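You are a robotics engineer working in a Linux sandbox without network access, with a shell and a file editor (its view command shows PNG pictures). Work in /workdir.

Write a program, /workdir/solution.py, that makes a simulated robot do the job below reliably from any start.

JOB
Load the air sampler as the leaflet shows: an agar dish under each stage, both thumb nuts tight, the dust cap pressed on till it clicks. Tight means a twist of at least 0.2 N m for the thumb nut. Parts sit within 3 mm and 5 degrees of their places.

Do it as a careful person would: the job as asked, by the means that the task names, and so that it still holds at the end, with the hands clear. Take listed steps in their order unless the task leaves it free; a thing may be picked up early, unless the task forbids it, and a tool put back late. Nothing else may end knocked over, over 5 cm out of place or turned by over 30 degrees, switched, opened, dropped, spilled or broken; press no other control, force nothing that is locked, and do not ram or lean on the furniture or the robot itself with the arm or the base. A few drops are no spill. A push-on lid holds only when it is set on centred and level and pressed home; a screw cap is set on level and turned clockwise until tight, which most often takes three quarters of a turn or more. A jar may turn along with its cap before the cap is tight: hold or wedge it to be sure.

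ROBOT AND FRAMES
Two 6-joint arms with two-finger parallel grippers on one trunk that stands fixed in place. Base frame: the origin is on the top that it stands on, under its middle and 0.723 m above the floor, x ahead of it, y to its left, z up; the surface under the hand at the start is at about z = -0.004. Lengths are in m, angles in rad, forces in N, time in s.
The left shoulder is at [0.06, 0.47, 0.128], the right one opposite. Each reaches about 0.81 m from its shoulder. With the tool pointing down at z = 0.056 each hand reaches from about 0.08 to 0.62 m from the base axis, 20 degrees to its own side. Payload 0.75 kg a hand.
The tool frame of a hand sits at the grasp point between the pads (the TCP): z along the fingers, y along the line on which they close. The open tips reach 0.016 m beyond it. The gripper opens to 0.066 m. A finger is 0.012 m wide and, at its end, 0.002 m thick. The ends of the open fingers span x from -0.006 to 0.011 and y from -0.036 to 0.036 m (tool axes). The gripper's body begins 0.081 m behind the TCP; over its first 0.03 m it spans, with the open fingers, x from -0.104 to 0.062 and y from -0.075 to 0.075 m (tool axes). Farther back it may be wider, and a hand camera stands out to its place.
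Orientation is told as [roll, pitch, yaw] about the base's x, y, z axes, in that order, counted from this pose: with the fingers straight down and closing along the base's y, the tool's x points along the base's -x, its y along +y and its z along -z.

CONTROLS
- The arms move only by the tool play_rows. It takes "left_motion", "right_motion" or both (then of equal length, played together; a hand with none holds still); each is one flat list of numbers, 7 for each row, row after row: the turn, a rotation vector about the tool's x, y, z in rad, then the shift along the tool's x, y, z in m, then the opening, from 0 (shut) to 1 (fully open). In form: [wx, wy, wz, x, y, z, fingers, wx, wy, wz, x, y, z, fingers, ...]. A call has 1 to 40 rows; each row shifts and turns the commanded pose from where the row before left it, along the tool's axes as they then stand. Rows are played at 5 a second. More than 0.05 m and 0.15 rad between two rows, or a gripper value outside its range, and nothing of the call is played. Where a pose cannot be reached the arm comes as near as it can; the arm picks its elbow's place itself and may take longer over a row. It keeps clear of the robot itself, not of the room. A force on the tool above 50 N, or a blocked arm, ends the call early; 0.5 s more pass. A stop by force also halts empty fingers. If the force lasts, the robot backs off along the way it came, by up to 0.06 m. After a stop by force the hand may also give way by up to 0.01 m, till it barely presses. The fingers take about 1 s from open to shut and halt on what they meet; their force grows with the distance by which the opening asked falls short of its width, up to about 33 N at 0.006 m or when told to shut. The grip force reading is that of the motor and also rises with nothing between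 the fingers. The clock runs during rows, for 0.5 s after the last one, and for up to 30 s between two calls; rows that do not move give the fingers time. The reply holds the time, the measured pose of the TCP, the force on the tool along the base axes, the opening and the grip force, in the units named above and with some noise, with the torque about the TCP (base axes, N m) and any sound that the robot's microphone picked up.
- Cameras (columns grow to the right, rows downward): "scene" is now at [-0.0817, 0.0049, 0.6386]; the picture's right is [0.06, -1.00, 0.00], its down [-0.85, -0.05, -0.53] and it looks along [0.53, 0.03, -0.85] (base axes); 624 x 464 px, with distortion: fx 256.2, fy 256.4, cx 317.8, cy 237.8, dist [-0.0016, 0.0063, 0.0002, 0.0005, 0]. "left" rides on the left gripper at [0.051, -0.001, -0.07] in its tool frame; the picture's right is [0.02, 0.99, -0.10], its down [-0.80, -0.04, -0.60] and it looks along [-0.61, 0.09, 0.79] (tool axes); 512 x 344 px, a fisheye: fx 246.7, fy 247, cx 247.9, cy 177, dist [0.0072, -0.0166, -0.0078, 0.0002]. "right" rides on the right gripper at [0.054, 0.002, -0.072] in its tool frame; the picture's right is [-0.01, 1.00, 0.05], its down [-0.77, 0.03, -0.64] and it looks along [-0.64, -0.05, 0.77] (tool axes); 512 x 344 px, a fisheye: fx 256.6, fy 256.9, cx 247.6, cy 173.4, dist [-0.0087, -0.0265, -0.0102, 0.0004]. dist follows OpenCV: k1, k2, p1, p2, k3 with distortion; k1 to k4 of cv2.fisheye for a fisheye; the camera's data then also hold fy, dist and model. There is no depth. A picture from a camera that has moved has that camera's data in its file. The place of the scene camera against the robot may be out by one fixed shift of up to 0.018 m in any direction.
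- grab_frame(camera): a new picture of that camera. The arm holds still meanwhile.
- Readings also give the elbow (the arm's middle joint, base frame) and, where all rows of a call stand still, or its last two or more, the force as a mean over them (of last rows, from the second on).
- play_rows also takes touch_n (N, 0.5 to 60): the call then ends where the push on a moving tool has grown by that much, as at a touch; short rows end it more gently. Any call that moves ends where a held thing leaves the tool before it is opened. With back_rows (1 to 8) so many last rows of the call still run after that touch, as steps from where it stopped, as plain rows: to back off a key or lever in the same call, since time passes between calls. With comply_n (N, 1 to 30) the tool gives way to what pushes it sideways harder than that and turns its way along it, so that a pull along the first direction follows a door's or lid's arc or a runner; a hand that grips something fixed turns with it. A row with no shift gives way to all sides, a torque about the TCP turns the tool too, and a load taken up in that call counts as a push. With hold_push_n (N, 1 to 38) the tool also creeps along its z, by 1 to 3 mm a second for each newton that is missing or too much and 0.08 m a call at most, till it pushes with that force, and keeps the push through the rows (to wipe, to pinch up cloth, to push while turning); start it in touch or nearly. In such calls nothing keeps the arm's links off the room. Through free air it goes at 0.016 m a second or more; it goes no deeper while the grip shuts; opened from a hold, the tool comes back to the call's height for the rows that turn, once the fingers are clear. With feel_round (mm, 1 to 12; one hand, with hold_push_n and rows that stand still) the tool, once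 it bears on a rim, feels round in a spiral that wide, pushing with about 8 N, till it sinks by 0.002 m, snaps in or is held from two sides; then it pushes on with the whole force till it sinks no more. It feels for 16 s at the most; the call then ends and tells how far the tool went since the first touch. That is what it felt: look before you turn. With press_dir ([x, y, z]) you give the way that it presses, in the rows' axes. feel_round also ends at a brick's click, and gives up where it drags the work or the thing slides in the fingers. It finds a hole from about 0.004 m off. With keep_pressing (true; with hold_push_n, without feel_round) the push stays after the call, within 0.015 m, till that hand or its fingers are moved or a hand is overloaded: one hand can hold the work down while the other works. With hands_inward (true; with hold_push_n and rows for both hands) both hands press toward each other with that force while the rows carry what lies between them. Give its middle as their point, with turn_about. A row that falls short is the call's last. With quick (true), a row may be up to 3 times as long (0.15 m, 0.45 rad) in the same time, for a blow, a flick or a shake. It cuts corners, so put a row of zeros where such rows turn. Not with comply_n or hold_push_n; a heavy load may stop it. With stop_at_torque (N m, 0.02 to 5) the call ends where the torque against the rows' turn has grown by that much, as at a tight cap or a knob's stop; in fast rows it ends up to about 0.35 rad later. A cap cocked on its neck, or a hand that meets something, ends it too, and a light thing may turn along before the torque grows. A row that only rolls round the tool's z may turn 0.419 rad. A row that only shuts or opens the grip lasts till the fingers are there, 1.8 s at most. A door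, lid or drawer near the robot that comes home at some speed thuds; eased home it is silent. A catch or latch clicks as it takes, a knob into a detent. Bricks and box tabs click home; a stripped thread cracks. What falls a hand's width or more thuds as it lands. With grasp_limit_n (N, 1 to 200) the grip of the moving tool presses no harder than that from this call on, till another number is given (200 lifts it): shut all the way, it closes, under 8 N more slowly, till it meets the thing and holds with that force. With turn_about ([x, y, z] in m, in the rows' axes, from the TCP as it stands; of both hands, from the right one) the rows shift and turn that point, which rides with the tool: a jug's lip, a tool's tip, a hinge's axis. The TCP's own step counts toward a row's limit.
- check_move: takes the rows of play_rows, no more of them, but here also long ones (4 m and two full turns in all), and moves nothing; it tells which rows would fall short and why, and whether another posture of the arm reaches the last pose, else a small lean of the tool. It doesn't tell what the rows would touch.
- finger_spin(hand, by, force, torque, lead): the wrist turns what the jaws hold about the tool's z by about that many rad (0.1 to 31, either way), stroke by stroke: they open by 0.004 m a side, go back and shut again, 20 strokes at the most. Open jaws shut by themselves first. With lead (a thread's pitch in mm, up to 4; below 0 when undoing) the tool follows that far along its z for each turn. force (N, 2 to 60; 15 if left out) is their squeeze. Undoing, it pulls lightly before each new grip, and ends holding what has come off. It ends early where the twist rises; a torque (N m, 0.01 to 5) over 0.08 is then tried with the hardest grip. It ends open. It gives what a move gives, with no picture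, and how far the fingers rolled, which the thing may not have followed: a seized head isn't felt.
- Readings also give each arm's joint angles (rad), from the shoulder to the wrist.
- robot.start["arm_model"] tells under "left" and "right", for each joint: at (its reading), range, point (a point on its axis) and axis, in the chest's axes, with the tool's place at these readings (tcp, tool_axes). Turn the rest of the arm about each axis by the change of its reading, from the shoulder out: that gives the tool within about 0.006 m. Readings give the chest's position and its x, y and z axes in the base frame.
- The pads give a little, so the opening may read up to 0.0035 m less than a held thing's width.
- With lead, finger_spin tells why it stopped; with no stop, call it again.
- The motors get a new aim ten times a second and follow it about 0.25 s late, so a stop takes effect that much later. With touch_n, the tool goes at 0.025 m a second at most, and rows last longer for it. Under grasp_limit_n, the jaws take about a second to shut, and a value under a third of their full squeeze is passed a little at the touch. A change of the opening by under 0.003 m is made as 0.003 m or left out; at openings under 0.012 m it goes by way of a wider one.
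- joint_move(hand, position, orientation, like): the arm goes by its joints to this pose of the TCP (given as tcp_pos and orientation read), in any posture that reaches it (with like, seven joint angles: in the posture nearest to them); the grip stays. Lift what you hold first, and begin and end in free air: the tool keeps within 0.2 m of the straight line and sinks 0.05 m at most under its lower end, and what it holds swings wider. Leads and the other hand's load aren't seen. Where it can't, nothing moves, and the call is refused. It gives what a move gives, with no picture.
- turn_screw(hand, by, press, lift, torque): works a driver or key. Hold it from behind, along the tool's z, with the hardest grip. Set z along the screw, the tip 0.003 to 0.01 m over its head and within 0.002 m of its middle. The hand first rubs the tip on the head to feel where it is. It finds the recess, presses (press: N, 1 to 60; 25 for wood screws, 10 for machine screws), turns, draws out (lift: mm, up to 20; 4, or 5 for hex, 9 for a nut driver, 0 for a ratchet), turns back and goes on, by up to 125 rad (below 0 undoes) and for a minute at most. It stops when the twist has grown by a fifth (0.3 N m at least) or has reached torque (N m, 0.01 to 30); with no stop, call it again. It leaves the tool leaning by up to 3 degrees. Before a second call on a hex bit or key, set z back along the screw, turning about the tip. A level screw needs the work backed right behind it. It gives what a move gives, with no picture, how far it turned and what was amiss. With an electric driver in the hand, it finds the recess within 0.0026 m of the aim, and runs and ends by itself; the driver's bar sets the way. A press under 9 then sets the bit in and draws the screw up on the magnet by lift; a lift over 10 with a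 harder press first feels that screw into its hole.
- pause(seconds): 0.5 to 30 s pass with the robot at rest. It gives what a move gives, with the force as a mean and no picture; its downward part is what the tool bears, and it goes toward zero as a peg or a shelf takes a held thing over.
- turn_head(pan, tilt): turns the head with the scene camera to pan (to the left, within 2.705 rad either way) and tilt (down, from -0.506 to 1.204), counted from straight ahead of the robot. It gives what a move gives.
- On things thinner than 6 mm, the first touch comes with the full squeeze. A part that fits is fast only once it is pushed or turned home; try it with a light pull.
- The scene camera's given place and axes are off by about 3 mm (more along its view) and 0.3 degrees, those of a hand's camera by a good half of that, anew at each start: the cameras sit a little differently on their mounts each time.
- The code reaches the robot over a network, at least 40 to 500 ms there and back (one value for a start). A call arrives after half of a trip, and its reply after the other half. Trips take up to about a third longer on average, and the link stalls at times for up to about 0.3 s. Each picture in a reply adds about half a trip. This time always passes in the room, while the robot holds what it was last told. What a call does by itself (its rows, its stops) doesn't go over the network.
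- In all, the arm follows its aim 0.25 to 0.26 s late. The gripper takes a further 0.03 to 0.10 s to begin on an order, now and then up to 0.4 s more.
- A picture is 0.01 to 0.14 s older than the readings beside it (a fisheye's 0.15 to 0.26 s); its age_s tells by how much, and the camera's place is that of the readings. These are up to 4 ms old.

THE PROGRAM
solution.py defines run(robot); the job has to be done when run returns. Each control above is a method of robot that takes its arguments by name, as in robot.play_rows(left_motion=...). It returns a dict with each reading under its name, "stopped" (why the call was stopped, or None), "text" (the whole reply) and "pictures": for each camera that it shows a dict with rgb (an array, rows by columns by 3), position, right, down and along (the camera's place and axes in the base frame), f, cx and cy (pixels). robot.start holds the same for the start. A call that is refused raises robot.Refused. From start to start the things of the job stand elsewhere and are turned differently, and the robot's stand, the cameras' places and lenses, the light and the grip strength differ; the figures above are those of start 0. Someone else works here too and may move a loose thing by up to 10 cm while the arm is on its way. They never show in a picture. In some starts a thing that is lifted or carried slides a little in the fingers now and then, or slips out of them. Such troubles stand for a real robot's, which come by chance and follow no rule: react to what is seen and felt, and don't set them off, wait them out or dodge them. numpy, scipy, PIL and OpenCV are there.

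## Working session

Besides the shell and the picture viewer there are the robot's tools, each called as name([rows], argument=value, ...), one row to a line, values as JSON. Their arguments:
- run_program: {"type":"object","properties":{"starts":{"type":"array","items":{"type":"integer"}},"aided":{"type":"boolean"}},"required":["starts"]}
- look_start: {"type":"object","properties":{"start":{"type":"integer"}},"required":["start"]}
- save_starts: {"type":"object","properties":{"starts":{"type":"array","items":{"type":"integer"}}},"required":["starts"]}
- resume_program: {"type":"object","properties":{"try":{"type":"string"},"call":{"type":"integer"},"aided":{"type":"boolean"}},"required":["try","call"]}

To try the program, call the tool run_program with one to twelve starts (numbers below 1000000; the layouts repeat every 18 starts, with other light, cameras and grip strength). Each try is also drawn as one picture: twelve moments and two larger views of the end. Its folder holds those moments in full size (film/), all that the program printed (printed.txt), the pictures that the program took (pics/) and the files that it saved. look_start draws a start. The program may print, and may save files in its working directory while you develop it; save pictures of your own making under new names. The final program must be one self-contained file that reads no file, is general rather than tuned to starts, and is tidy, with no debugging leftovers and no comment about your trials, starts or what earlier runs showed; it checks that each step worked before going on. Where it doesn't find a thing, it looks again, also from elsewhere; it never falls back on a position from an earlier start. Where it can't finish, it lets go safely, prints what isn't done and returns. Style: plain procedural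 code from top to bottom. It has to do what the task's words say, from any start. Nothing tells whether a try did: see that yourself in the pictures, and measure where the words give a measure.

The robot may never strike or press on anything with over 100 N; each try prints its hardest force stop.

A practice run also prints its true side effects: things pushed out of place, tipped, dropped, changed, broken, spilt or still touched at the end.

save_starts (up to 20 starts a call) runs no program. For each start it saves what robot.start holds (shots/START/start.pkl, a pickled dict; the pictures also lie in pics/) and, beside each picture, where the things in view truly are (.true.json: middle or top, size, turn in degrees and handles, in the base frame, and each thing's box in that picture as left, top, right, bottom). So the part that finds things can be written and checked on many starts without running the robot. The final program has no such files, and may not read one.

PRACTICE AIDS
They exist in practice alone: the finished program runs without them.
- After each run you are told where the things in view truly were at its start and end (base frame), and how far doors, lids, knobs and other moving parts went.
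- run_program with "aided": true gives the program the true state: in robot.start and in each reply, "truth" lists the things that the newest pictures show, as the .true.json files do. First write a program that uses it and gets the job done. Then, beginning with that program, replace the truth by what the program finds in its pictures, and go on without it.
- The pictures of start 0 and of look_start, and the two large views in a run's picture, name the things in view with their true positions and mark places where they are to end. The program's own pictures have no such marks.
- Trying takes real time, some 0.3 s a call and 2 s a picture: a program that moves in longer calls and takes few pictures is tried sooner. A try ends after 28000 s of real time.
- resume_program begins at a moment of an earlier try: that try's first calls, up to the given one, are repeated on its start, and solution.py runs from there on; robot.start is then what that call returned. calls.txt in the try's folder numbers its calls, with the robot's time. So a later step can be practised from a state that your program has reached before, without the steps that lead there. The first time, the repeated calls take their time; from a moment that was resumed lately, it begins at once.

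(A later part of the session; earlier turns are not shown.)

```bash
cd /workdir && cat src/1_base.py src/2_filter.py
```

```text
"""Load the six-stage air sampler as its leaflet shows.

The parts are found with the head camera and then measured by fitting their outlines to the
pictures of the hand cameras. One Kalman filter holds the places of all things together with the
errors of the arms and cameras, so every picture also calibrates the arm that took it.
"""
from collections import namedtuple
from itertools import product
from types import SimpleNamespace

import cv2
import numpy as np
from numpy.linalg import inv, norm, solve
from scipy.ndimage import label
from scipy.spatial.transform import Rotation

MM = 0.001
UP = np.array([0.0, 0.0, 1.0])

# ---------------------------------------------------------------------------------------------
# What the things look like. Sizes are in mm, before the width and height factors of the day.
# ---------------------------------------------------------------------------------------------

# Ranges of hue (degrees), saturation and brightness, on scales where the table has 0.3 and 1.
PAINTS = {
    "table": (192, 218, 0.22, 0.36, 0.72, 1.12),
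    "purple": (246, 282, 0.33, 0.8, 0.45, 1.0),
    "blue": (208, 232, 0.5, 0.95, 0.5, 1.1),
    "green": (125, 168, 0.35, 0.9, 0.4, 0.95),
    "yellow": (40, 66, 0.3, 0.95, 0.6, 1.35),
    "orange": (-14, 32, 0.3, 0.95, 0.5, 1.3),
    "red": (-20, 30, 0.3, 0.95, 0.45, 1.2),
    "agar": (27, 57, 0.53, 0.95, 0.92, 1.55),
    "veiled": (25, 62, 0.15, 0.5, 0.8, 1.45),
    "brass": (36, 64, 0.35, 0.9, 0.25, 1.1),
    "sieve": (-45, 415, 0.0, 0.14, 0.85, 1.45),
    "white": (-45, 415, 0.0, 0.1, 1.07, 1.7),
    "alloy": (-45, 415, 0.0, 0.13, 0.78, 1.3),
    "steel": (150, 260, 0.03, 0.2, 0.78, 1.0),
    "rod": (180, 235, 0.1, 0.32, 0.55, 0.8),
    "grey": (-20, 440, 0.0, 0.22, 0.5, 0.68),
    "shade": (-45, 415, 0.0, 0.2, 0.4, 0.95),
    "black": (-20, 440, 0.0, 0.25, 0.12, 0.45),
    "hole": (-45, 415, 0.0, 0.1, 0.1, 0.5),
    "clear": (10, 30, 0.1, 0.3, 0.8, 1.2),
}
PAINT = {name: number for number, name in enumerate(PAINTS)}
STAGES = ["purple", "blue", "green", "yellow", "orange", "red"]
REDDISH = ["red", "orange"]

# A round solid has the radius a at its foot and b at its top; a square one has the half sides
# a (along x) and b (along y). Bores are given as (y, radius).
Solid = namedtuple("Solid", "paint foot top a b bores y square", defaults=((), 0.0, False))

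POST_Y = 80.0
PLATE_TOP = 11.0
HUB_TOP = 30.0
STAGE_STEP = 19.0
COLLAR = 4.8
POST_TOP = 177.5
STUD_TOP = 206.0
HOSE_BARB = np.array([[36, 0, 28], [46, 0, 26], [56, 0, 26]])
SHAPES = {
    "sampler": [Solid("grey", 0, PLATE_TOP, 45, 100, square=True),
                Solid("alloy", PLATE_TOP, HUB_TOP, 30, 30),
                Solid("alloy", HUB_TOP, HUB_TOP + COLLAR, 26.8, 26.8, [(0, 24.5)]),
                Solid("hole", HUB_TOP, HUB_TOP + 0.1, 3.5, 3.5)]
               + [Solid("rod", PLATE_TOP, POST_TOP, 6, 6, y=y) for y in (-POST_Y, POST_Y)]
               + [Solid("rod", POST_TOP, STUD_TOP - 1.5, 3.8, 3.8, y=y) for y in (-POST_Y, POST_Y)],
    "dish": [Solid("clear", 0, 13, 23.5, 23.5, [(0, 22)]), Solid("agar", 6.7, 6.8, 22, 22)],
    "cone": [Solid("steel", 0, 11, 30, 30), Solid("steel", 11, 35.3, 30, 14.5),
             Solid("steel", 35.3, 63, 9, 9), Solid("hole", 63, 63.1, 6.2, 6.2)],
    "bar": [Solid("black", 0, 12, 15.7, 95, [(-POST_Y, 4.6), (0, 10.5), (POST_Y, 4.6)], square=True)],
    "nut": [Solid("brass", 4, 14, 12.8, 12.8), Solid("brass", 0, 4, 8.5, 8.5),
            Solid("hole", 14, 14.1, 4, 4)],
    "cap": [Solid("alloy", 0, 15.4, 12.3, 12.3), Solid("white", 15.4, 15.5, 12.3, 12.3)],
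}
SHAPES.update({paint: [Solid(paint, 0, STAGE_STEP, 30, 30),
                       Solid(paint, STAGE_STEP, STAGE_STEP + COLLAR, 26.8, 26.8, [(0, 24.5)]),
                       Solid("sieve", STAGE_STEP, STAGE_STEP + 0.1, 25, 25)] for paint in STAGES})

# A part that has fallen may lie upside down, and is then treated as a kind of its own.
UPTURNED = {
    **{"upturned " + paint: [Solid(paint, COLLAR, STAGE_STEP + COLLAR, 30, 30), Solid(paint, 0, COLLAR, 26.8, 26.8)]
       for paint in STAGES},
    "upturned dish": [Solid("table", 0, 12.9, 23.5, 23.5), Solid("veiled", 12.9, 13, 22, 22)],
    "upturned nut": [Solid("brass", 0, 10, 12.8, 12.8), Solid("brass", 10, 14, 8.5, 8.5), SHAPES["nut"][-1]],
    "upturned cap": SHAPES["cap"] + [Solid("shade", 15.5, 15.6, 9, 9)],
}
SHAPES.update(UPTURNED)

# The outline of a finger as its camera sees it, and further corners that close its body:
# tool x, distance outward from the pad, tool z.
FINGER_OUTLINE = np.array([[-20.4, 5.3, -35.1], [-1.3, -0.1, 16.7], [8.6, 0.3, 17.8], [16.6, 20.7, -25.3]])
FINGER_ROOT = np.array([[19.5, 28, -41], [32, 75, -38], [32, 150, -100], [-40, 40, -110], [-42, 11, -94]])
FINGERTIP = np.array([3.5, 0.0, 16.5]) * MM
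FULL_OPENING = 0.066

world = SimpleNamespace()


class Setback(Exception):
    """A step did not work out and has to be tried anew."""


def upright(kind):
    return kind.split()[-1]


# ---------------------------------------------------------------------------------------------
# Poses (4 x 4 matrices) and the arms' kinematics
# ---------------------------------------------------------------------------------------------

UPPER_ARM = np.array([0.06, 0.0, 0.3])
FOREARM = 0.3
HAND = 0.1997
JOINT_LOW = np.array([-3.0, -1.75, 0.36, -3.0, 0.15, -3.05])
JOINT_HIGH = np.array([3.0, 1.2, 3.05, 3.0, 2.17, 3.05])
FINGERS_DOWN = np.diag([-1.0, 1.0, -1.0])


def about(axis, angle):
    """Rotation matrices about the x, y or z axis (0, 1, 2)."""
    i, j = (axis + 1) % 3, (axis + 2) % 3
    turn = np.zeros(np.shape(angle) + (3, 3))
    turn[..., axis, axis] = 1
    turn[..., i, i] = turn[..., j, j] = np.cos(angle)
    turn[..., j, i] = np.sin(angle)
    turn[..., i, j] = -np.sin(angle)
    return turn


def pose(place=(0, 0, 0), turn=np.eye(3)):
    result = np.zeros(np.shape(turn)[:-2] + (4, 4))
    result[..., :3, :3], result[..., :3, 3], result[..., 3, 3] = turn, place, 1
    return result


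def from_vector(vector):
    """The pose of a shift and a rotation vector."""
    return pose(vector[:3], cv2.Rodrigues(np.array(vector[3:6], float))[0])


def difference(to, since):
    """Shift and rotation vector from one pose to another, along the axes they are given in."""
    turn = Rotation.from_matrix(to[:3, :3] @ since[:3, :3].T).as_rotvec()
    return np.concatenate([to[:3, 3] - since[:3, 3], turn])


def displaced(start, vector):
    """The pose whose difference from start is the vector."""
    return pose(start[:3, 3] + vector[:3], from_vector(vector)[:3, :3] @ start[:3, :3])


def carry(frame, points):
    return np.asarray(points) @ np.swapaxes(frame[..., :3, :3], -1, -2) + frame[..., None, :3, 3]


def raised(start, height):
    return pose(UP * height) @ start


def unit(vectors):
    return vectors / (norm(vectors, axis=-1, keepdims=True) + 1e-12)


def heading(vector):
    return np.arctan2(vector[1], vector[0])


def lean(frame):
    """The angle between a frame's z axis and the plumb line."""
    return np.arccos(np.minimum(abs(frame[..., 2, 2]), 1))


def on_edge(place):
    return lean(place) > 1.1


def without_spin(place):
    """The pose with the same origin and z axis that is turned least."""
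    tilt = unit(np.cross(UP, place[:3, 2])) * np.arccos(np.clip(place[2, 2], -1, 1))
    return from_vector([*place[:3, 3], *tilt])


def links(arm, joints):
    """Elbow, wrist and tool pose for one or many sets of joint angles."""
    q = np.moveaxis(np.asarray(joints), -1, 0)
    upper = about(2, arm.side * q[0]) @ about(1, q[1])
    fore = upper @ about(1, q[2])
    turn = fore @ about(2, arm.side * q[3]) @ about(1, q[4]) @ about(2, arm.side * q[5])
    elbow = arm.shoulder + upper @ UPPER_ARM
    wrist = elbow + FOREARM * fore[..., 2]
    return elbow, wrist, pose(wrist + HAND * turn[..., 2], turn)


def forward(arm, joints):
    return links(arm, joints)[2]


def inverse(arm, tool):
    """The joint angles for a tool pose; a pose too far off gives a stretched elbow."""
    wrist = tool[:3, 3] - HAND * tool[:3, 2] - arm.shoulder
    upper, crook = norm(UPPER_ARM), np.arctan2(UPPER_ARM[0], UPPER_ARM[2])
    bend = np.arccos(np.clip((wrist @ wrist - upper ** 2 - FOREARM ** 2) / (2 * upper * FOREARM), -1, 1))
    slope = (np.arctan2(norm(wrist[:2]), wrist[2])
             - np.arctan2(FOREARM * np.sin(bend), upper + FOREARM * np.cos(bend)))
    rest = (about(2, heading(wrist)) @ about(1, slope + bend)).T @ tool[:3, :3]
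    return np.array([arm.side * heading(wrist), slope - crook, bend + crook,
                     arm.side * heading(rest[:, 2]), np.arccos(np.clip(rest[2, 2], -1, 1)),
                     arm.side * np.arctan2(rest[2, 1], -rest[2, 0])])


def slack(joints):
    """How far the joints are within their limits; a stretched elbow counts by the reach it has left."""
    bent = joints[..., 2].min() - JOINT_LOW[2]
    return min(np.minimum(joints - JOINT_LOW, JOINT_HIGH - joints).min(), bent * (0.12 + 0.38 * abs(bent)))


def weight_torques(arm, joints):
    """Roughly what the arm's own weight puts on each joint, in N m."""
    elbow, wrist, tool = links(arm, joints)
    on_wrist = 0.81 * tool[:3, 2] - 0.16 * tool[:3, 0]
    on_elbow = on_wrist + 15.8 * (wrist - elbow)
    on_shoulder = on_elbow + 26.8 * (elbow - arm.shoulder)
    hinge = about(2, arm.side * joints[0])[:, 1]
    wrist_hinge = tool[:3, :3] @ about(2, -arm.side * joints[5])[:, 1]
    axes = np.array([UP, hinge, hinge, arm.side * unit(wrist - elbow), wrist_hinge, UP])
    levers = np.array([UP, on_shoulder, on_elbow, on_wrist, on_wrist, UP])
    return levers[:, 0] * axes[:, 1] - levers[:, 1] * axes[:, 0]


# ---------------------------------------------------------------------------------------------
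# The estimate: one state vector (world.state) with its covariance (world.doubt)
# ---------------------------------------------------------------------------------------------

def unknowns(spread):
    """Add unknowns with these standard deviations to the state and return their indices."""
    index = len(world.state) + np.arange(len(spread))
    world.state = np.pad(world.state, (0, len(spread)))
    world.doubt = np.pad(world.doubt, (0, len(spread)))
    loosen(index, spread)
    return index


def loosen(index, spread):
    world.doubt[index, index] += np.square(spread)


def spread_of(across, height, tilt, spin):
    return np.array([across, across, height, tilt, tilt, spin])


def new_thing(kind):
    return SimpleNamespace(kind=kind, base=None, seat=None, hue=None, last_place=None, turn=np.eye(3),
                           index=unknowns(np.zeros(6)))


def put(thing, base, local, spread):
    """Start a thing's estimate anew: at a local pose on the table, on the sampler or in a hand."""
    thing.base, thing.turn = base, local[:3, :3].copy()
    world.state[thing.index] = np.concatenate([local[:3, 3], np.zeros(3)])
    world.doubt[thing.index, :] = world.doubt[:, thing.index] = 0
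    loosen(thing.index, spread)


def forget(part):
    part.last_place, part.base, part.seat, part.kind = where(part)[:3, 3], None, None, upright(part.kind)


def scale():
    """Metres per nominal mm along a thing's x, y and z."""
    return MM * np.exp(world.state[world.size][[0, 0, 1]])


def table_height():
    return world.state[world.table[0]]


def true_tool(arm, joints=None):
    """Where the tool truly is when the motors read these angles."""
    joints = arm.joints if joints is None else joints
    state = world.state
    bent = joints + state[arm.offsets] + state[arm.sag] * weight_torques(arm, joints)
    return pose(state[arm.footing]) @ forward(arm, bent) @ from_vector(state[arm.wobble])


def joints_for(arm, tool):
    """What the motors read when the tool truly has this pose."""
    joints = wanted = inverse(arm, pose(-world.state[arm.footing]) @ tool
                              @ inv(from_vector(world.state[arm.wobble])))
    for _ in range(3):
        joints = wanted - world.state[arm.offsets] - world.state[arm.sag] * weight_torques(arm, joints)
    return joints


def where(thing):
    vector = world.state[thing.index]
    local = displaced(pose(turn=thing.turn), vector)
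    if thing.base == "table":
        return raised(local, table_height())
    if thing.base == "sampler":
        return where(world.sampler) @ pose(vector[:3] * scale() / MM, local[:3, :3])
    return true_tool(world.arms[thing.base]) @ local


def camera_pose(view):
    if view.camera == "scene":
        return (pose(world.state[world.head_shift]) @ view.given
                @ from_vector(world.state[world.head_mount]))
    arm = world.arms[view.camera]
    return true_tool(arm, view.joints) @ arm.bracket @ from_vector(world.state[arm.mount])


def let_wobble(arm):
    """The part of an arm's error that its model lacks is forgotten as the arm moves on."""
    kept = np.exp(-norm(arm.joints - arm.last_seen_at) / 0.8 - 0.01)
    world.state[arm.wobble] *= kept
    world.doubt[arm.wobble, :] *= kept
    world.doubt[:, arm.wobble] *= kept
    loosen(arm.wobble, np.sqrt(1 - kept ** 2) * spread_of(0.8 * MM, 0.8 * MM, 0.003, 0.003))
    arm.last_seen_at = arm.joints


def expectation(view, thing):
    """A thing's pose before the camera, and how that pose and its size depend on the state."""
    camera, place = camera_pose(view), where(thing)
    seen = inv(camera) @ place
    slopes = np.zeros((8, len(world.state)))
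    slopes[[6, 7], world.size] = thing.kind != "fingers", thing.kind in ("sampler", "cone")
    of_camera = world.errors[view.camera]
    of_thing = np.concatenate([thing.index, world.errors[thing.base]])
    for i in np.union1d(of_camera, of_thing):
        world.state[i] += 1e-6
        moved = (inv(camera_pose(view) if i in of_camera else camera)
                 @ (where(thing) if i in of_thing else place))
        world.state[i] -= 1e-6
        turn = moved[:3, :3] @ seen[:3, :3].T
        slopes[:6, i] = np.concatenate([(moved - seen)[:3, 3], turn[[2, 0, 1], [1, 2, 0]]]) / 1e-6
    return seen, slopes


def believe(match):
    """The Kalman step for a fitted outline."""
    cross = world.doubt @ match.slopes.T
    weight = inv(np.eye(8) + match.information @ (match.slopes @ cross + match.floor))
    world.state += cross @ weight @ match.pull
    gain = weight @ match.information
    world.doubt -= cross @ (gain + gain.T) @ cross.T / 2


def set_up(robot):
    start = robot.start
    vars(world).clear()
    world.robot, world.state, world.doubt = robot, np.zeros(0), np.zeros((0, 0))
    world.random = np.random.default_rng(0)
    world.table, world.size = unknowns([0.008]), unknowns([0.07, 0.07])
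    world.head_shift = unknowns([0.008] * 3)
    world.head_mount = unknowns(spread_of(0.002, 0.004, 0.005, 0.005))
    world.sampler = new_thing("sampler")
    world.parts = [new_thing(kind) for kind in ["dish"] * 6 + STAGES + ["bar", "cap", "nut", "nut", "cone"]]
    world.fingers = new_thing("fingers")
    world.leaflet, world.clutter, world.heard = None, [], ""
    world.to_do, world.failures, world.mistakes, world.offered = None, 0, [], None
    world.errors = {"scene": np.concatenate([world.head_shift, world.head_mount]), "table": world.table,
                    "sampler": np.concatenate([world.table, world.size, world.sampler.index])}
    world.arms = {}
    for name, side in (("left", -1), ("right", 1)):
        arm = SimpleNamespace(
            name=name, side=side, shoulder=np.array([0.06, -0.47 * side, 0.128]), grip=1.0, way=np.zeros(6),
            wariness=0.0, offsets=unknowns([0.012, 0.015, 0.02, 0.035, 0.035, 0.035]),
            sag=unknowns([1e-5, 0.002, 0.004, 0.008, 0.008, 1e-5]), footing=unknowns([0.003] * 3),
            wobble=unknowns(spread_of(0.8 * MM, 0.8 * MM, 0.003, 0.003)),
            mount=unknowns(spread_of(MM, 2.2 * MM, 0.002, 0.0025)))
        world.arms[name] = arm
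        world.errors[name] = np.arange(arm.offsets[0], arm.mount[-1] + 1)
    take_readings(start)
    for arm in world.arms.values():
        arm.bracket = inv(forward(arm, arm.joints)) @ given_pose(start["pictures"][arm.name])
        arm.last_seen_at = arm.aim = arm.joints


def take_readings(reply):
    for name, arm in world.arms.items():
        turn = Rotation.from_euler("xyz", reply[name + "_orientation"]).as_matrix() @ FINGERS_DOWN
        arm.joints = inverse(arm, pose(reply[name + "_tcp_pos"], turn))
        arm.posture, arm.opening = reply[name + "_joint angles"], reply[name + "_opening"]
        arm.force, arm.twist = reply[name + "_contact_force"], -turn[:, 2] @ reply[name + "_wrist_torque"]
    world.heard += str(reply.get("heard", ""))
    return reply
```

```bash
cd /workdir && cat src/5_motion.py
```

```text
# ---------------------------------------------------------------------------------------------
# Moving the soft arms
# ---------------------------------------------------------------------------------------------

PARKED = np.array([0.1, -0.5, 1.3, 0.0, 1.7, 0.1])
TIPS = pose(FINGERTIP)

# Upright cylinders that cover the robot's trunk (x, y, radius, top) and an arm's foot (radius, top).
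TRUNK = [(0, 0, 0.06, 0.12), (-0.01, 0, 0.04, 1.0), (-0.2, 0, 0.16, 1.0)]
FOOT = np.array([[0.105, 0.085], [0.055, 0.15]])

# Tiny steps are followed exactly only along with a larger move, such as this turn of the wrist.
WIGGLE = np.array([0, 0, 0, 0, 0, 0.025])

# For each joint: how readily it takes on fine moves, and roughly how far a radian moves the hand.
NIMBLE = np.array([0.05, 0.03, 1, 1, 1, 1])
LEVERS = np.array([0.45, 0.4, 0.3, 0.2, 0.2, 0.1])

# Balls (x, y, z, radius in mm, tool frame) that cover the hand; a finger's y counts from its pad.
FINGER_BALLS = np.array([[3.5 + side * x, y, z, radius] for side in (-1, 1) for x, y, z, radius in [
    (3.5, 1, 15, 2), (4.5, 3, 7, 4), (6.5, 5, -3, 6), (8.5, 9, -17, 9), (12, 15, -36, 13), (11, 22, -60, 18)]])
BODY_BALLS = np.array([[x, y, -93, 14] for x in (-20, 12) for y in range(-63, 64, 18)]
                      + [[x, y, z, 18] for x in (-90, -65) for y in (-7, 7) for z in (-104, -126)]
                      + [[-38, 0, -119, 18], [34, 0, -79, 16], [50, 0, -79, 16]]
                      + [[0, 0, z, 40] for z in (-135, -165, -200)])


def lead(arm, joints, way):
    """Where friction and weight leave each joint, counted from its aim, after a move that way."""
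    torques = weight_torques(arm, joints)
    friction = np.array([2.5, 8, 9, 4, 4, 3]) + np.array([0, 1.4, 0, 0, 0, 0]) * abs(torques)
    return 0.001 * (np.array([0, 2.8, 1.3, 0, 0, 0]) * torques - way * friction)


def synchronise(arm, aim):
    """Rows only add to the arm's aim; this sets it outright, at or near the pose that it is in."""
    arm.aim = aim
    tool = arm.commanded = forward(arm, aim)
    try:
        take_readings(world.robot.joint_move(
            hand=arm.name, position=tool[:3, 3].tolist(), like=arm.posture,
            orientation=Rotation.from_matrix(tool[:3, :3] @ FINGERS_DOWN).as_euler("xyz").tolist()))
    except world.robot.Refused:
        take_readings(world.robot.pause(seconds=0.5))


def rows_through(arm, aims):
    """Rows are taken to four decimals, so each makes up for the rounding of the one before."""
    rows = []
    for before, after in zip([arm.aim] + aims, aims):
        for count in range(1, 200):
            tools = forward(arm, np.linspace(before, after, count + 1))
            moves = np.array([difference(*pair) for pair in zip(tools[1:], tools)])
            if norm(moves[:, :3], axis=1).max() < 0.049 and norm(moves[:, 3:], axis=1).max() < 0.148:
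                break
        for tool in tools[1:]:
            move = difference(inv(arm.commanded) @ tool, pose()).round(4)
            arm.commanded = arm.commanded @ from_vector(move)
            rows.append([*move[3:], *move[:3], arm.grip])
    return rows


def play(arm, aims, still=0, **options):
    """Send the aim through these joint angles; a call that is cut short is a setback."""
    rows = rows_through(arm, aims) + [[0.0] * 6 + [arm.grip]] * still
    arm.aim = aims[-1] if aims else arm.aim
    for first in range(0, len(rows), 40):
        motion = {arm.name + "_motion": np.ravel(rows[first:first + 40]).tolist()}
        reply = take_readings(world.robot.play_rows(**motion, **options))
        if reply["stopped"] or any("out of reach" in key for key in reply):
            synchronise(arm, arm.joints)
            if aims and not reply["stopped"]:
                arm.wariness += 4 * MM
                way_back = aims[:norm(aims - arm.joints, axis=1).argmin()][::-1]
                play(arm, way_back[:4])
            raise Setback(reply["stopped"] or f"the {arm.name} hand fell short")


def aims_along(arm, path):
    """Aims that lie ahead of a path of joint angles by what friction holds the joints back."""
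    aims = []
    for before, after in zip([arm.joints, *path], path):
        arm.way = np.where(abs(after - before) > 3e-4, np.sign(after - before), arm.way)
        if not aims:
            aims.append(before - lead(arm, before, arm.way))
        aims.append(after - lead(arm, after, arm.way))
    return aims


def follow(arm, path):
    play(arm, aims_along(arm, path))


def set_grip(arm, opening, **options):
    arm.grip = float(min(opening / FULL_OPENING, 1))
    play(arm, [], still=3, **options)


def reach_for(arm, tool):
    """The joint angles for a pose; where that is out of reach, the hand leans about its fingertips."""
    hinge = np.pad(unit(np.cross(UP, tool[:3, 3] - arm.shoulder)), (3, 0))
    for angle in sorted(np.linspace(-0.5, 0.5, 201), key=abs):
        joints = joints_for(arm, displaced(tool @ TIPS, angle * hinge) @ inv(TIPS))
        if slack(joints * [1, 1, 1, 1, 1, 0]) > 0.005:
            return np.clip(joints, JOINT_LOW, JOINT_HIGH)
    raise Setback(f"the {arm.name} arm does not reach")


def glide(arm, *tools, pace=7 * MM):
    """Move the tool along straight lines through these poses."""
    path = []
    for start, tool in zip([true_tool(arm), *tools], tools):
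        move = difference(tool, start)
        count = 1 + int(max(norm(move[:3]) / pace, norm(move[3:]) / 0.1))
        path += [reach_for(arm, displaced(start, move * part)) for part in np.arange(1, count + 1) / count]
    follow(arm, path)


def come_down(arm, tool):
    """Reach a pose from straight above, so that the joints are set to go on downward."""
    glide(arm, raised(tool, 7 * MM), tool, pace=6 * MM)


def nudge(arm, goal, pivot, sink=0.0):
    """Sink a little, while the light joints steer a frame on the tool over its goal."""
    now = true_tool(arm) @ pivot
    off = 0.75 * difference(goal, now) * [1, 1, 0, 1, 1, 1]
    righting = np.clip(off[3:5] * min(sink / 0.008, 0.5), -0.01, 0.01) * np.clip(slack(arm.joints) / 0.15, 0, 1)
    step = joints_for(arm, displaced(now, [0, 0, -sink, *righting, 0]) @ inv(pivot)) - arm.joints
    slopes = np.array([difference(true_tool(arm, arm.joints + 1e-5 * axis) @ pivot, now) / 1e-5
                       for axis in np.eye(6)]).T
    # Friction holds the shoulder until its aim is far enough ahead; the others make up for that.
    idle = (arm.joints - lead(arm, arm.joints, 0.75 * np.sign(step)) - arm.aim)[1]
    off += slopes[:, 1] * np.clip(idle, min(step[1], 0), max(step[1], 0))
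    step += NIMBLE * (np.linalg.pinv(slopes[[0, 1, 2, 5]] * NIMBLE) @ off[[0, 1, 2, 5]])
    play(arm, [arm.aim + step / 2 + WIGGLE, arm.aim + step - WIGGLE, arm.aim + step])


def centre(arm, goal, pivot, within):
    """Nudge until the frame is over its goal."""
    for _ in range(5):
        off = difference(goal, true_tool(arm) @ pivot)
        if norm(off[:2]) + abs(off[5]) * (0.05 if holds(arm, "bar") else 0.005) < within:
            return
        nudge(arm, goal, pivot)


def give(arm):
    """The angles by which the shoulder and the elbow yield to each newton that bears the tool."""
    elbow, _, tool = links(arm, arm.joints)
    levers = np.maximum(norm((tool[:3, 3] - [arm.shoulder, elbow])[:, :2], axis=1), 0.3)
    return levers / [265, 227 * np.clip((arm.joints[2] - 0.3) / 0.9, 0.1, 1)]


def bearing(arm):
    """The upward force on the tool that the shoulder and the elbow each feel beyond their friction."""
    return (arm.aim + lead(arm, arm.joints, 1) - arm.joints)[1:3] / give(arm)


def lower(arm, goal, pivot, stride=3.5 * MM, press=5):
    """Go straight down to the goal unless something bears the tool; return the height over it."""
    unborne, owed = np.maximum(bearing(arm), 3), 0.0
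    height = (true_tool(arm) @ pivot - goal)[2, 3]
    while height > MM:
        borne = np.maximum(bearing(arm) - unborne, 0)
        if borne.max() > press or arm.force[2] > 15 + press or owed > (6 + press) * MM:
            play(arm, [arm.aim - np.pad(borne * give(arm), (1, 3))])
            break
        sink = np.clip(0.6 * (height + owed), 1.3 * MM, stride)
        nudge(arm, goal, pivot, sink)
        before, height = height, (true_tool(arm) @ pivot - goal)[2, 3]
        owed += sink - (before - height)
        if before - height > 0.6 * sink:
            unborne, owed = np.clip(bearing(arm) + [0, 1.5], 0, 12), 0.0
    return height


def load(arm):
    return next((part for part in world.parts if part.base == arm.name), None)


def holds(arm, kind):
    return any(part.base == arm.name and part.kind == kind for part in world.parts)


def obstacles(but=()):
    """Upright cylinders (x, y, radius, top) that cover all that the hands must not touch."""
    found = TRUNK + world.clutter
    found += [(*arm.shoulder[:2], *size) for arm in world.arms.values() for size in FOOT]
    found += [(x, y, 0.008, z) for x, y, z in carry(where(world.sampler), HOSE_BARB * scale())]
    for thing in known_things():
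        if thing.base not in world.arms and not any(thing is other for other in but):
            for solid in SHAPES[thing.kind]:
                radius = (12 if solid.square else max(solid.a, solid.b)) * scale()[0]
                xs, ys = [np.linspace(9 - half, half - 9, int(half / 9) + 1) if solid.square else [0]
                          for half in (solid.a, solid.b)]
                tops = carry(where(thing), [np.array([x, solid.y + y, solid.top]) * scale() for x in xs for y in ys])
                found += [(x, y, radius, z + radius * np.sin(lean(where(thing))))
                          for x, y, z in tops if solid.paint not in ("hole", "sieve")]
    return np.array(found, np.float32)


def hand_balls(opening, part=None, pivot=None):
    balls = [BODY_BALLS * MM]
    for side in (-1, 1):
        balls.append(np.column_stack([finger_points(FINGER_BALLS[:, :3], side, opening), FINGER_BALLS[:, 3] * MM]))
    if part:
        rim = np.vstack(solid_edges(SHAPES[part.kind][0]._replace(foot=0, top=1, bores=()), UP, 14))[:, :3]
        underside = carry(pivot, np.vstack([rim, rim * [0.3, 1, 1]]) * scale())
        balls.append(np.column_stack([underside, np.full(len(underside), MM)]))
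    return np.vstack(balls)


def gaps_to(cylinders, points):
    beside = np.hypot(points[..., :1] - cylinders[:, 0], points[..., 1:2] - cylinders[:, 1]) - cylinders[:, 2]
    return np.maximum(beside, points[..., 2:] - cylinders[:, 3]).min(2, initial=0.1)


def clearance(arm, path, balls, cylinders):
    """For each set of joint angles, the arm's least gaps to the cylinders and to the table."""
    elbow, wrist, tool = links(arm, path)
    points = np.float32(np.hstack([carry(tool, balls[:, :3]), np.linspace(wrist, elbow, 6, axis=1),
                                   np.linspace(elbow, arm.shoulder, 5, axis=1)[:, 1:3]]))
    radii = np.float32(np.append(balls[:, 3], [0.04, 0.04, 0.035, 0.035, 0.04, 0.055, 0.03, 0.03]))
    low, high = points.min(1)[:, None] - 0.08, points.max(1)[:, None] + 0.08
    middles, sizes = cylinders[:, :2], cylinders[:, 2:3]
    near = ((middles + sizes > low[..., :2]) & (middles - sizes < high[..., :2])).all(2)
    near &= cylinders[:, 3] > low[..., 2]
    gaps = gaps_to(cylinders[near.any(0)], points) - radii
    # The arm also shies away from its own foot by where its motors believe the hand to be.
    believed = carry(forward(arm, path - world.state[arm.offsets]), balls[:, :3]) - arm.shoulder * [1, 1, 0]
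    to_foot = gaps_to(np.pad(FOOT, [(0, 0), (2, 0)]), believed) - balls[:, 3] - arm.wariness
    return np.hstack([gaps, to_foot]).min(1), (points[..., 2] - radii).min(1) - table_height()


def grope(ends, is_clear):
    """Grow a tree of clear steps from either end until the two meet; return the corners of that way."""
    trees = [[end[None]] for end in ends]
    for attempt in range(1500):
        first, second = trees[::(-1) ** attempt]
        twig = first[world.random.integers(len(first))][-1]
        aloft = np.append(world.random.uniform(*sorted(ends[:, 0])), PARKED[1:])
        aim = world.random.normal(twig if attempt % 5 else aloft, world.random.choice([0.05, 0.15, 0.4]))
        aim = np.clip(aim, JOINT_LOW + 0.1, JOINT_HIGH - 0.03)
        for tree in (first, second):
            distances = norm(([branch[-1] for branch in tree] - aim) * LEVERS, axis=1)
            branch = tree[distances.argmin()]
            line = np.linspace(branch[-1], aim, 2 + int(distances.min() / 0.015))
            aim = line[np.cumprod(is_clear(line[1:])).sum()]
            if np.allclose(aim, branch[-1]):
                break
            tree.append(np.vstack([branch, aim]))
        if np.allclose(first[-1][-1], second[-1][-1]):
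            return np.vstack([trees[0][-1][1:], trees[1][-1][-2:0:-1]])
    raise Setback("there is no clear way for the arm")


def travel(arm, goal):
    """Go to these joint angles along a short way that keeps clear of everything."""
    synchronise(arm, arm.aim)
    part = load(arm)
    balls = hand_balls(max(arm.opening, arm.grip * FULL_OPENING), part, part and inv(true_tool(arm)) @ where(part))
    cylinders = obstacles()
    ends = np.array([arm.joints, goal])
    errors = np.array([inverse(arm, true_tool(arm, joints)) - joints for joints in ends])
    errors = (errors + np.pi) % (2 * np.pi) - np.pi

    def trace(corners):
        corners = np.vstack([ends[0], np.clip(corners, JOINT_LOW + 0.1, JOINT_HIGH - 0.03), ends[1]])
        marks = np.append(0, np.cumsum(norm(np.diff(corners, axis=0) * LEVERS, axis=1)))
        along = np.linspace(0, marks[-1], 3 + int(marks[-1] / 0.02))
        path = np.column_stack([np.interp(along, marks, column) for column in corners.T])
        gaps = np.minimum(*clearance(arm, path + np.linspace(*errors, len(path)), balls, cylinders))
        tight = (np.maximum(0.035 - gaps, 0) / 0.012) ** 3 + 50 * np.maximum(lean(forward(arm, path)) - 0.7, 0)
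        return SimpleNamespace(corners=corners[1:-1], path=path, gaps=gaps, excess=marks[-1] * tight.mean(),
                               cost=marks[-1] * (1 + tight.mean()))

    def lifted(joints, height):
        tool = raised(forward(arm, joints), height)
        return np.clip(inverse(arm, tool), JOINT_LOW, JOINT_HIGH)

    def is_clear(path):
        distances = norm((path[:, None] - ends) * LEVERS, axis=2)
        gaps = np.minimum(*clearance(arm, path + errors[distances.argmin(1)], balls, cylinders))
        enough = (best.gaps[[0, -1]] - 2 * MM + 0.04 * distances).min(1, initial=0.02)
        return (gaps > enough) & (lean(forward(arm, path)) < 1.1)

    best = trace(np.linspace(*ends, 5)[1:-1])
    for height in (0.03, 0.08, 0.15, 0.24):
        if best.excess > 0.05:
            tops = [lifted(joints, height) for joints in ends]
            best = min(best, trace(np.linspace(*tops, 3)), key=lambda way: way.cost)
    needed = min(0.018, best.gaps[0] - 2 * MM, best.gaps[-1] - 2 * MM)
    for attempt in range(300):
        if best.gaps.min() > needed and (best.excess < 0.05 or attempt > 40):
            break
        scatter = world.random.normal(size=(3, 6)) * (world.random.random((3, 1)) < 0.5)
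        best = min(best, trace(best.corners + scatter * world.random.choice([0.04, 0.12, 0.4])),
                   key=lambda way: way.cost)
    if best.gaps.min() < min(needed - 2 * MM, 6 * MM):
        best = trace(grope(ends, is_clear))
    last = len(best.path) - 1
    paces = np.clip(best.gaps / 0.022, 0.5, 2.0)
    stops = [0.0]
    while stops[-1] < last:
        pace = paces[max(int(stops[-1]) - 1, 0):int(stops[-1]) + 4].min()
        stops.append(min(stops[-1] + min(pace, 0.4 + stops[-1] / 2, 0.15 + (last - stops[-1]) / 3), last))
    follow(arm, np.column_stack([np.interp(stops[1:], np.arange(last + 1), column) for column in best.path.T]))
    # Close to its own body the robot bends its aim without saying so.
    if abs(arm.aim - arm.joints)[[0, 3, 4, 5]].max() > 0.025:
        synchronise(arm, arm.aim)


def parked(arm):
    return abs(arm.joints - PARKED).max() < 0.1


def park(arm):
    """Put an arm out of the way; as long as the room is unknown, by rising first."""
    if not parked(arm) and world.clutter:
        travel(arm, PARKED)
    elif not parked(arm):
        synchronise(arm, arm.joints)
        waist, roll = arm.joints[[0, 5]]
        follow(arm, np.array([[waist, -0.15, 1.12, *PARKED[3:5], roll], [waist, *PARKED[1:5], roll], PARKED]))


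def go_to(arm, tool):
    """Take the tool to a pose, once the other arm is out of the way."""
    for other in world.arms.values():
        if other is not arm:
            park(other)
    travel(arm, reach_for(arm, tool))
```

```bash
cd /workdir && cat src/3_vision.py
```

```text
# ---------------------------------------------------------------------------------------------
# Pictures: cameras, ray casting and the fit of a thing's outline
# ---------------------------------------------------------------------------------------------

# From RGB to brightness (given less weight, for the shading) and two colour differences.
OPPONENT = np.array([[0.3, 0.3, 0.3], [0.707, -0.707, 0.0], [0.408, 0.408, -0.816]], np.float32)

# The share of its outline that a pale or slender thing has to show, from the head and from a hand.
LEAST_QUALITY = {"cone": (0.3, 0.48), "cap": (0.6, 0.52), "sampler": (0.45, 0.45), "upturned dish": (0.6, 0.5)}


def given_pose(picture):
    left, _, right = np.linalg.svd(np.array([picture["right"], picture["down"], picture["along"]]).T)
    return pose(picture["position"], left @ right)


def distort(lens, flat):
    """Apply the lens to ideal picture coordinates (for a fisheye, angles off its axis)."""
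    k = lens["dist"]
    r2 = np.minimum((flat ** 2).sum(-1, keepdims=True), 2.0 if lens["model"] == "fisheye" else 4.0)
    if lens["model"] == "fisheye":
        return flat * (1 + r2 * (k[0] + r2 * (k[1] + r2 * (k[2] + r2 * k[3]))))
    skew = np.array([k[3], k[2]])
    return flat * (1 + r2 * (k[0] + r2 * (k[1] + r2 * k[4])) + 2 * flat @ skew[:, None]) + r2 * skew


def project(view, points):
    """Pixels of points that are given in the camera's frame."""
    flat = points[..., :2] / np.maximum(points[..., 2:], 1e-3)
    if view.lens["model"] == "fisheye":
        off_axis = norm(points[..., :2], axis=-1, keepdims=True)
        flat = unit(points[..., :2]) * np.arctan2(off_axis, points[..., 2:])
    return distort(view.lens, flat) * view.focal + view.centre


def rays(view, pixels):
    flat = wanted = (pixels - view.centre) / view.focal
    for _ in range(10):
        flat = flat + wanted - distort(view.lens, flat)
    if view.lens["model"] == "fisheye":
        angle = norm(flat, axis=-1, keepdims=True)
        return np.concatenate([unit(flat) * np.sin(angle), np.cos(angle)], -1)
    return unit(np.concatenate([flat, np.ones_like(flat[..., :1])], -1))


def sample(image, pixels):
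    return cv2.remap(image, pixels.astype(np.float32), None, cv2.INTER_LINEAR)


def finger_points(corners, side, opening):
    return (corners * MM + [0, opening / 2, 0]) * [1, side, 1]


def make_view(camera, picture):
    rgb = np.asarray(picture["rgb"], np.float32)
    view = SimpleNamespace(camera=camera, lens=picture, given=given_pose(picture), colours=rgb @ OPPONENT.T,
                           focal=np.array([picture["f"], picture["fy"]]),
                           centre=np.array([picture["cx"], picture["cy"]]), levels={})
    hue, saturation, value = cv2.split(cv2.cvtColor(cv2.GaussianBlur(rgb, (0, 0), 0.6), cv2.COLOR_RGB2HSV))
    bluish = (abs(hue - 205) < 22) & (value > 90) & (saturation * value > 22) & (saturation < 0.58)
    table = [np.median(plane[bluish]) for plane in (hue, saturation, value)] if bluish.sum() > 500 else [205, 0.3, 180]
    view.hsv = np.dstack([np.interp(hue, [0, 160, table[0], 235, 360], [0, 160, 205, 235, 360]),
                          np.interp(saturation, [0, table[1], 0.65, 1], [0, 0.3, 0.65, 1]),
                          value / table[2]]).astype(np.float32)
    tints = np.reshape(list(PAINTS.values()), (1, -1, 3, 2)).mean(-1) * [1, 1, table[2]]
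    view.tints = cv2.cvtColor(np.float32(np.where(tints < 0, tints + 360, tints)), cv2.COLOR_HSV2RGB)[0] @ OPPONENT.T
    view.frame = np.zeros(rgb.shape[:2], np.float32)
    cv2.fillConvexPoly(view.frame, cv2.convexHull(cv2.findNonZero(np.uint8(value > 30))), 1)
    view.frame = cv2.erode(view.frame, np.ones((9, 9)), borderValue=0)
    view.free = view.frame.copy()
    if camera != "scene":
        arm = world.arms[camera]
        view.joints = arm.joints = inverse(arm, view.given @ inv(arm.bracket))
        corners = np.vstack([FINGER_OUTLINE, FINGER_ROOT, FINGER_OUTLINE[:1]])
        rim = np.linspace(corners[:-1], corners[1:], 8, axis=1).reshape(-1, 3)
        for side in (-1, 1):
            points = carry(inv(camera_pose(view)) @ true_tool(arm), finger_points(rim, side, arm.opening))
            pixels = np.int32(project(view, points).round())
            cv2.fillPoly(view.free, [pixels], 0)
            cv2.polylines(view.free, [pixels], True, 0, 9)
    for arm in world.arms.values():
        let_wobble(arm)
    loosen(world.size, [0.0004, 0.0008])
    return view


def likeness(view, paint):
    """How well each pixel goes with a paint, from 0 to 1."""
    if paint == "hole":
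        return np.clip(cv2.morphologyEx(view.hsv[..., 2], cv2.MORPH_BLACKHAT, np.ones((15, 15))) / 0.3, 0, 1)
    low, high = np.reshape(PAINTS[paint], (3, 2)).T
    off = view.hsv - (low + high) / 2
    off[..., 0] = (off[..., 0] + 180) % 360 - 180
    beyond = (abs(off) - (high - low) / 2) / [5, 0.08, 0.1]
    # Warm light gives a tint to the paints that have none of their own.
    beyond[..., 1] -= (high[0] - low[0] > 360) * (abs(view.hsv[..., 0] - 60) < 60)
    return np.clip(1 - beyond, 0, 1).prod(-1).astype(np.float32)


def through_round(eye, ways, radius, flare=0.0):
    """Where rays enter and leave an endless upright cylinder or cone (radius at the eye's height)."""
    growth = flare * ways[:, 2]
    a = (ways[:, :2] ** 2).sum(1) - growth ** 2 + 1e-12
    b = ways[:, :2] @ eye[:2] - radius * growth
    square = b * b - a * (eye[:2] @ eye[:2] - radius ** 2)
    root = np.sqrt(np.maximum(square, 0))
    enter = np.where((a < 0) & (growth < 0), -np.inf, (-b - root) / a)
    leave = np.where((a < 0) & (growth > 0), np.inf, (-b + root) / a)
    return np.where(square > 0, enter, np.inf), leave


def first_hit(solid, eye, ways):
    eye = eye - [0, solid.y, 0]
    corners = np.array([[-solid.a, -solid.b, solid.foot], [solid.a, solid.b, solid.top]])
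    near, far = np.sort((corners[:, None] - eye) / (ways + 1e-12), axis=0)
    if solid.square:
        enter, leave = near.max(1), far.min(1)
    else:
        flare = (solid.b - solid.a) / (solid.top - solid.foot)
        enter, leave = through_round(eye, ways, solid.a + flare * (eye[2] - solid.foot), flare)
        enter, leave = np.maximum(enter, near[:, 2]), np.minimum(leave, far[:, 2])
    for y, radius in solid.bores:
        into, out = through_round(eye - [0, y, 0], ways, radius)
        enter = np.where((into < enter) & (enter < out), out, enter)
    return np.where((enter > 0) & (enter < leave), enter, np.inf)


def known_things():
    return [thing for thing in [world.sampler] + world.parts if thing.base]


def cast(view, pixels, things):
    """The distance and the paint that these things would show at the pixels."""
    camera = camera_pose(view)
    ways = rays(view, pixels.reshape(-1, 2)) @ camera[:3, :3].T
    depth, paint = np.full(len(ways), np.inf), np.full(len(ways), PAINT["table"])
    for thing in things:
        place = where(thing)
        eye, local = (camera[:3, 3] - place[:3, 3]) @ place[:3, :3] / scale(), ways @ place[:3, :3] / scale()
        extent = max(np.hypot(abs(s.y) + np.hypot(s.a, s.b), s.top) for s in SHAPES[thing.kind])
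        if eye @ eye - ((unit(local) @ eye) ** 2).max(initial=0) < extent ** 2:
            for solid in SHAPES[thing.kind]:
                hit = first_hit(solid, eye, local)
                paint[hit < depth] = PAINT[solid.paint]
                depth = np.minimum(depth, hit)
    return depth.reshape(pixels.shape[:-1]), paint.reshape(pixels.shape[:-1])


def line_edge(start, end, spacing):
    """An edge is given as rows of a point and the edge's direction there."""
    count = int(np.clip(norm(end - start) / spacing, 0, 24))
    points = start + np.outer((np.arange(count) + 0.5) / max(count, 1), end - start)
    return np.hstack([points, np.tile(unit(end - start), (count, 1))])


def circle_edge(y, z, radius, spacing):
    count = int(np.clip(2 * np.pi * radius / spacing, 10, 90))
    turns = about(2, np.arange(count) * 2 * np.pi / count)
    return np.hstack([radius * turns[:, :, 0] + [0, y, z], turns[:, :, 1]])


def solid_edges(solid, eye, spacing):
    levels = [(solid.top, solid.b), (solid.foot, solid.a)][:2 if solid.top - solid.foot > 1 else 1]
    edges = [circle_edge(solid.y + y, z, radius, spacing) for y, radius in solid.bores for z, _ in levels]
    if solid.square:
        corners = np.array([[1, 1, 0], [1, -1, 0], [-1, -1, 0], [-1, 1, 0]]) * [solid.a, solid.b, 0.0]
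        for corner, following in zip(corners, np.roll(corners, 1, axis=0)):
            edges += [line_edge(corner + UP * z, following + UP * z, spacing) for z, _ in levels]
            edges.append(line_edge(corner + UP * solid.foot, corner + UP * solid.top, spacing))
        return edges
    edges += [circle_edge(solid.y, z, radius, spacing) for z, radius in levels]
    eye = eye - [0, solid.y, 0]
    at_eye = solid.a + (solid.b - solid.a) * (eye[2] - solid.foot) / (solid.top - solid.foot)
    if abs(at_eye) < norm(eye[:2]):
        for side in (-1, 1):
            out = about(2, heading(eye) + side * np.arccos(at_eye / norm(eye[:2])))[:, 0]
            edges.append(line_edge(out * solid.a + [0, solid.y, solid.foot],
                                   out * solid.b + [0, solid.y, solid.top], spacing))
    return edges


def normals_of(view, seen, edges):
    pixels = project(view, carry(seen, edges[:, :3]))
    along = unit(project(view, carry(seen, edges[:, :3] + 1e-5 * unit(edges[:, 3:]))) - pixels)
    return pixels, along[:, ::-1] * [1, -1]


def outline(view, thing, seen):
    """The thing's edges in sight that part two paints, the colour step across each and whether it is faint."""
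    if thing.kind == "fingers":
        edges = []
        for side in (-1, 1):
            corners = finger_points(FINGER_OUTLINE, side, world.arms[view.camera].opening)[::side]
            edges += [line_edge(a, b, 1.2 * MM) for a, b in zip(corners[:-1], corners[1:])]
        edges = np.vstack(edges)
        edges = edges[sample(view.frame, normals_of(view, seen, edges)[0][None])[0] > 0.99]
        return edges, np.tile([60.0, 0, 0, 0], (len(edges), 1))
    eye = inv(seen)[:3, 3] / scale()
    edges = []
    for solid in SHAPES[thing.kind]:
        edges += solid_edges(solid, eye, 3 * norm(eye - [0, solid.y, solid.top]) / view.focal[0])
    edges = np.vstack(edges) * np.tile(scale(), 2)
    pixels, normals = normals_of(view, seen, edges)
    depth, paint = cast(view, pixels + np.multiply.outer([0, -0.5, 0.5], normals), known_things())
    shown = ((depth[0] > norm(carry(seen, edges[:, :3]), axis=1) - MM) & (paint[1] != paint[2])
             & (sample(view.free, pixels[None])[0] > 0.99))
    if upright(thing.kind) == "dish":
        shown &= (paint[1:] == PAINT[SHAPES[thing.kind][-1].paint]).any(0)
    faint = (paint[1:] == PAINT["table"]).any(0) & (thing.kind == "cone" and view.camera != "scene")
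    return edges[shown], np.column_stack([view.tints[paint[2]] - view.tints[paint[1]], faint])[shown]


def strength(rise, step):
    """How far a change of colour goes with a step; a faint step may be reversed by its backdrop."""
    signed = (rise * unit(step[..., :3])).sum(-1)
    return np.where(step[..., 3], np.maximum(signed, 0.5 * norm(rise, axis=-1) - 3), signed)


def likely_shifts(view, pixels, normals, steps, doubt):
    """Scores and shifts in the picture, within the doubt, at which the outline meets most edges."""
    reach = int(np.clip(3.5 * np.sqrt(np.linalg.eigvalsh(doubt)[-1]), 2, 60))
    stride = 1 + reach // 25
    axis = np.arange(-reach, reach + 1, stride)
    shifts = np.stack(np.meshgrid(axis, axis), -1)
    score = np.zeros(shifts.shape[:2], np.float32)
    some = slice(None, None, 1 + len(pixels) // 120)
    for pixel, normal, step in zip(pixels[some], normals[some], steps[some]):
        across = (0.5 + stride) * normal
        rise = sample(view.colours, pixel + across + shifts) - sample(view.colours, pixel - across + shifts)
        score += np.clip(strength(rise, step) / (0.5 * norm(step) + 5), -0.3, 1) / len(pixels[some])
    score -= 0.01 * (shifts @ inv(doubt + np.eye(2)) * shifts).sum(-1)
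    peaks = (score >= cv2.dilate(score, np.ones((5, 5)))) & (score >= score.max() - 0.15)
    return zip(score[peaks], shifts[peaks])


def first_guesses(view, seen, edges, steps, prior):
    """Where to begin the fit: a search over shifts and over the most doubtful change of shape."""
    pixels, normals = normals_of(view, seen, edges)
    slopes = pixel_slopes(view, seen, edges)
    drift, across = slopes.mean(0), (slopes * normals[..., None]).sum(1)
    doubt = drift @ prior @ drift.T
    by_shift = prior @ drift.T @ inv(doubt + 0.3 * np.eye(2))
    coupled = across @ (prior - by_shift @ drift @ prior)
    spreads = np.sqrt(abs((coupled * across).sum(1)))
    count = int(min(spreads.max() / 1.8, 5))
    guesses = []
    for multiple in np.arange(-count, count + 1) * 2.5 / (count + 0.5):
        change = multiple * coupled[spreads.argmax()] / spreads.max()
        for score, shift in likely_shifts(view, pixels + slopes @ change, normals, steps, doubt):
            guesses.append((score - 0.003 * multiple ** 2, change + by_shift @ shift))
    guesses.sort(key=lambda guess: -guess[0])
    return [change for score, change in guesses[:3] if score > guesses[0][0] - 0.15]


def nearest_edges(view, pixels, normals, steps, reach):
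    """For each outline point, the distance along its normal to a like edge, and its clearness."""
    offsets = np.arange(-reach - 1.5, reach + 1.6, 0.5)
    line = pixels[:, None] + offsets[:, None] * normals[:, None]
    along = normals[:, None, ::-1] * [1, -1]
    profile = sum(sample(view.colours, line + k * along) for k in (-1, 0, 1)) / 3
    rise = strength((profile[:, 4:] + profile[:, 3:-1] - profile[:, 1:-3] - profile[:, :-4]) / 3, steps[:, None])
    offsets, before, here, after = offsets[3:-3], rise[:, :-2], rise[:, 1:-1], rise[:, 2:]
    peaks = np.maximum(here, 0) * (here >= before) * (here > after)
    best = np.arange(len(pixels)), (peaks * np.exp(-(offsets / reach) ** 2)).argmax(1)
    fine = (after - before)[best] / np.maximum((2 * here - before - after)[best], 1e-6) / 4
    clearness = np.clip((peaks[best] - 1.5) / (0.08 * norm(steps, axis=1) + 1.5), 0, 1)
    return offsets[best[1]] + np.clip(fine, -0.5, 0.5), clearness


def pixel_slopes(view, seen, edges):
    """How the edges' pixels move with the thing's shift, turn, width and height."""
    points = carry(seen, edges[:, :3])
    moves = [np.tile(axis, (len(edges), 1)) for axis in np.eye(3)]
    moves += [np.cross(axis, points - seen[:3, 3]) for axis in np.eye(3)]
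    moves += [edges[:, :3] * grown @ seen[:3, :3].T for grown in ([1, 1, 0], [0, 0, 1])]
    return np.moveaxis(project(view, points + 1e-6 * np.array(moves)) - project(view, points), 0, -1) / 1e-6


def refine(view, seen, edges, steps, prior, change):
    """Pull the outline onto the picture's edges by robust least squares."""
    firmness = inv(prior)
    for reach in (6, 4, 3, 2, 2):
        now, grown = displaced(seen, change), edges * np.exp(change[[6, 6, 7, 6, 6, 7]])
        pixels, normals = normals_of(view, now, grown)
        slopes = (pixel_slopes(view, now, grown) * normals[..., None]).sum(1)
        offsets, clearness = nearest_edges(view, pixels, normals, steps, reach)
        step = np.zeros(8)
        for tolerance in np.geomspace(reach, 0.4 * reach, 5):
            weights = clearness / (1 + ((offsets - slopes @ step) / tolerance) ** 2) ** 2
            information = slopes.T @ (slopes * weights[:, None]) * min(3, 150 / len(edges))
            pull = slopes.T @ (weights * offsets) * min(3, 150 / len(edges))
            step = solve(information + firmness, pull - firmness @ change)
        change = change + step
    quality = np.mean(clearness * (abs(offsets - slopes @ step) < 1))
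    return SimpleNamespace(change=change, prior=prior, information=information, quality=quality,
                           pull=(information + firmness) @ change,
                           surprise=np.sqrt(change @ firmness @ change), pixels=pixels)


def fit(view, thing):
    """Fit a thing's outline near its expected place; None if too little of it is in sight."""
    seen = inv(camera_pose(view)) @ where(thing)
    edges, steps = outline(view, thing, seen)
    if len(edges) < 10:
        return None
    seen, slopes = expectation(view, thing)
    pixels = project(view, carry(seen, edges[:, :3]))
    middle = carry(seen, edges[:, :3]).mean(0)
    blur = 0.2 / norm(pixels.std(0)) + 5 / norm(pixels.std(0)) ** 2
    floor = np.diag(np.square([0.001 * norm(middle)] * 3 + [min(2 * blur, 0.1)] * 3
                              + [min(blur, 0.12), min(3 * blur, 0.15)]))
    floor *= 0.01 if thing.kind == "fingers" else 1
    prior = floor + slopes @ world.doubt @ slopes.T
    matches = []
    for change in first_guesses(view, seen, edges, steps, prior):
        match = refine(view, seen, edges, steps, prior, change)
        if abs(match.pixels - pixels).max() > 2.5:
            anew = outline_after(view, thing, slopes, match)
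            match = refine(view, seen, *anew, prior, match.change) if len(anew[0]) >= 10 else match
        match.slopes, match.floor = slopes, floor
        match.needed = LEAST_QUALITY.get(thing.kind, (0.6, 0.6))[view.camera != "scene"]
        matches.append(match)
    return max(matches, key=merit_of)


def merit_of(match):
    return match.quality - 0.005 * match.surprise ** 2 if match else 0


def outline_after(view, thing, slopes, match):
    """The outline as it would be if the match were believed, at the present size."""
    state, size = world.state, scale()
    world.state = state + world.doubt @ slopes.T @ solve(match.prior, match.change)
    edges, steps = outline(view, thing, inv(camera_pose(view)) @ where(thing))
    if thing.kind != "fingers":
        edges = edges * np.tile(size / scale(), 2)
    world.state = state
    return edges, steps


def convincing(match):
    return bool(match and match.quality > match.needed and match.surprise < 5.5)


def measure(view, thing):
    """Update the estimate from a thing's outline: True if seen, False if missing, None if hidden."""
    match = fit(view, thing)
    if convincing(match):
        believe(match)
    return match and convincing(match)
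```

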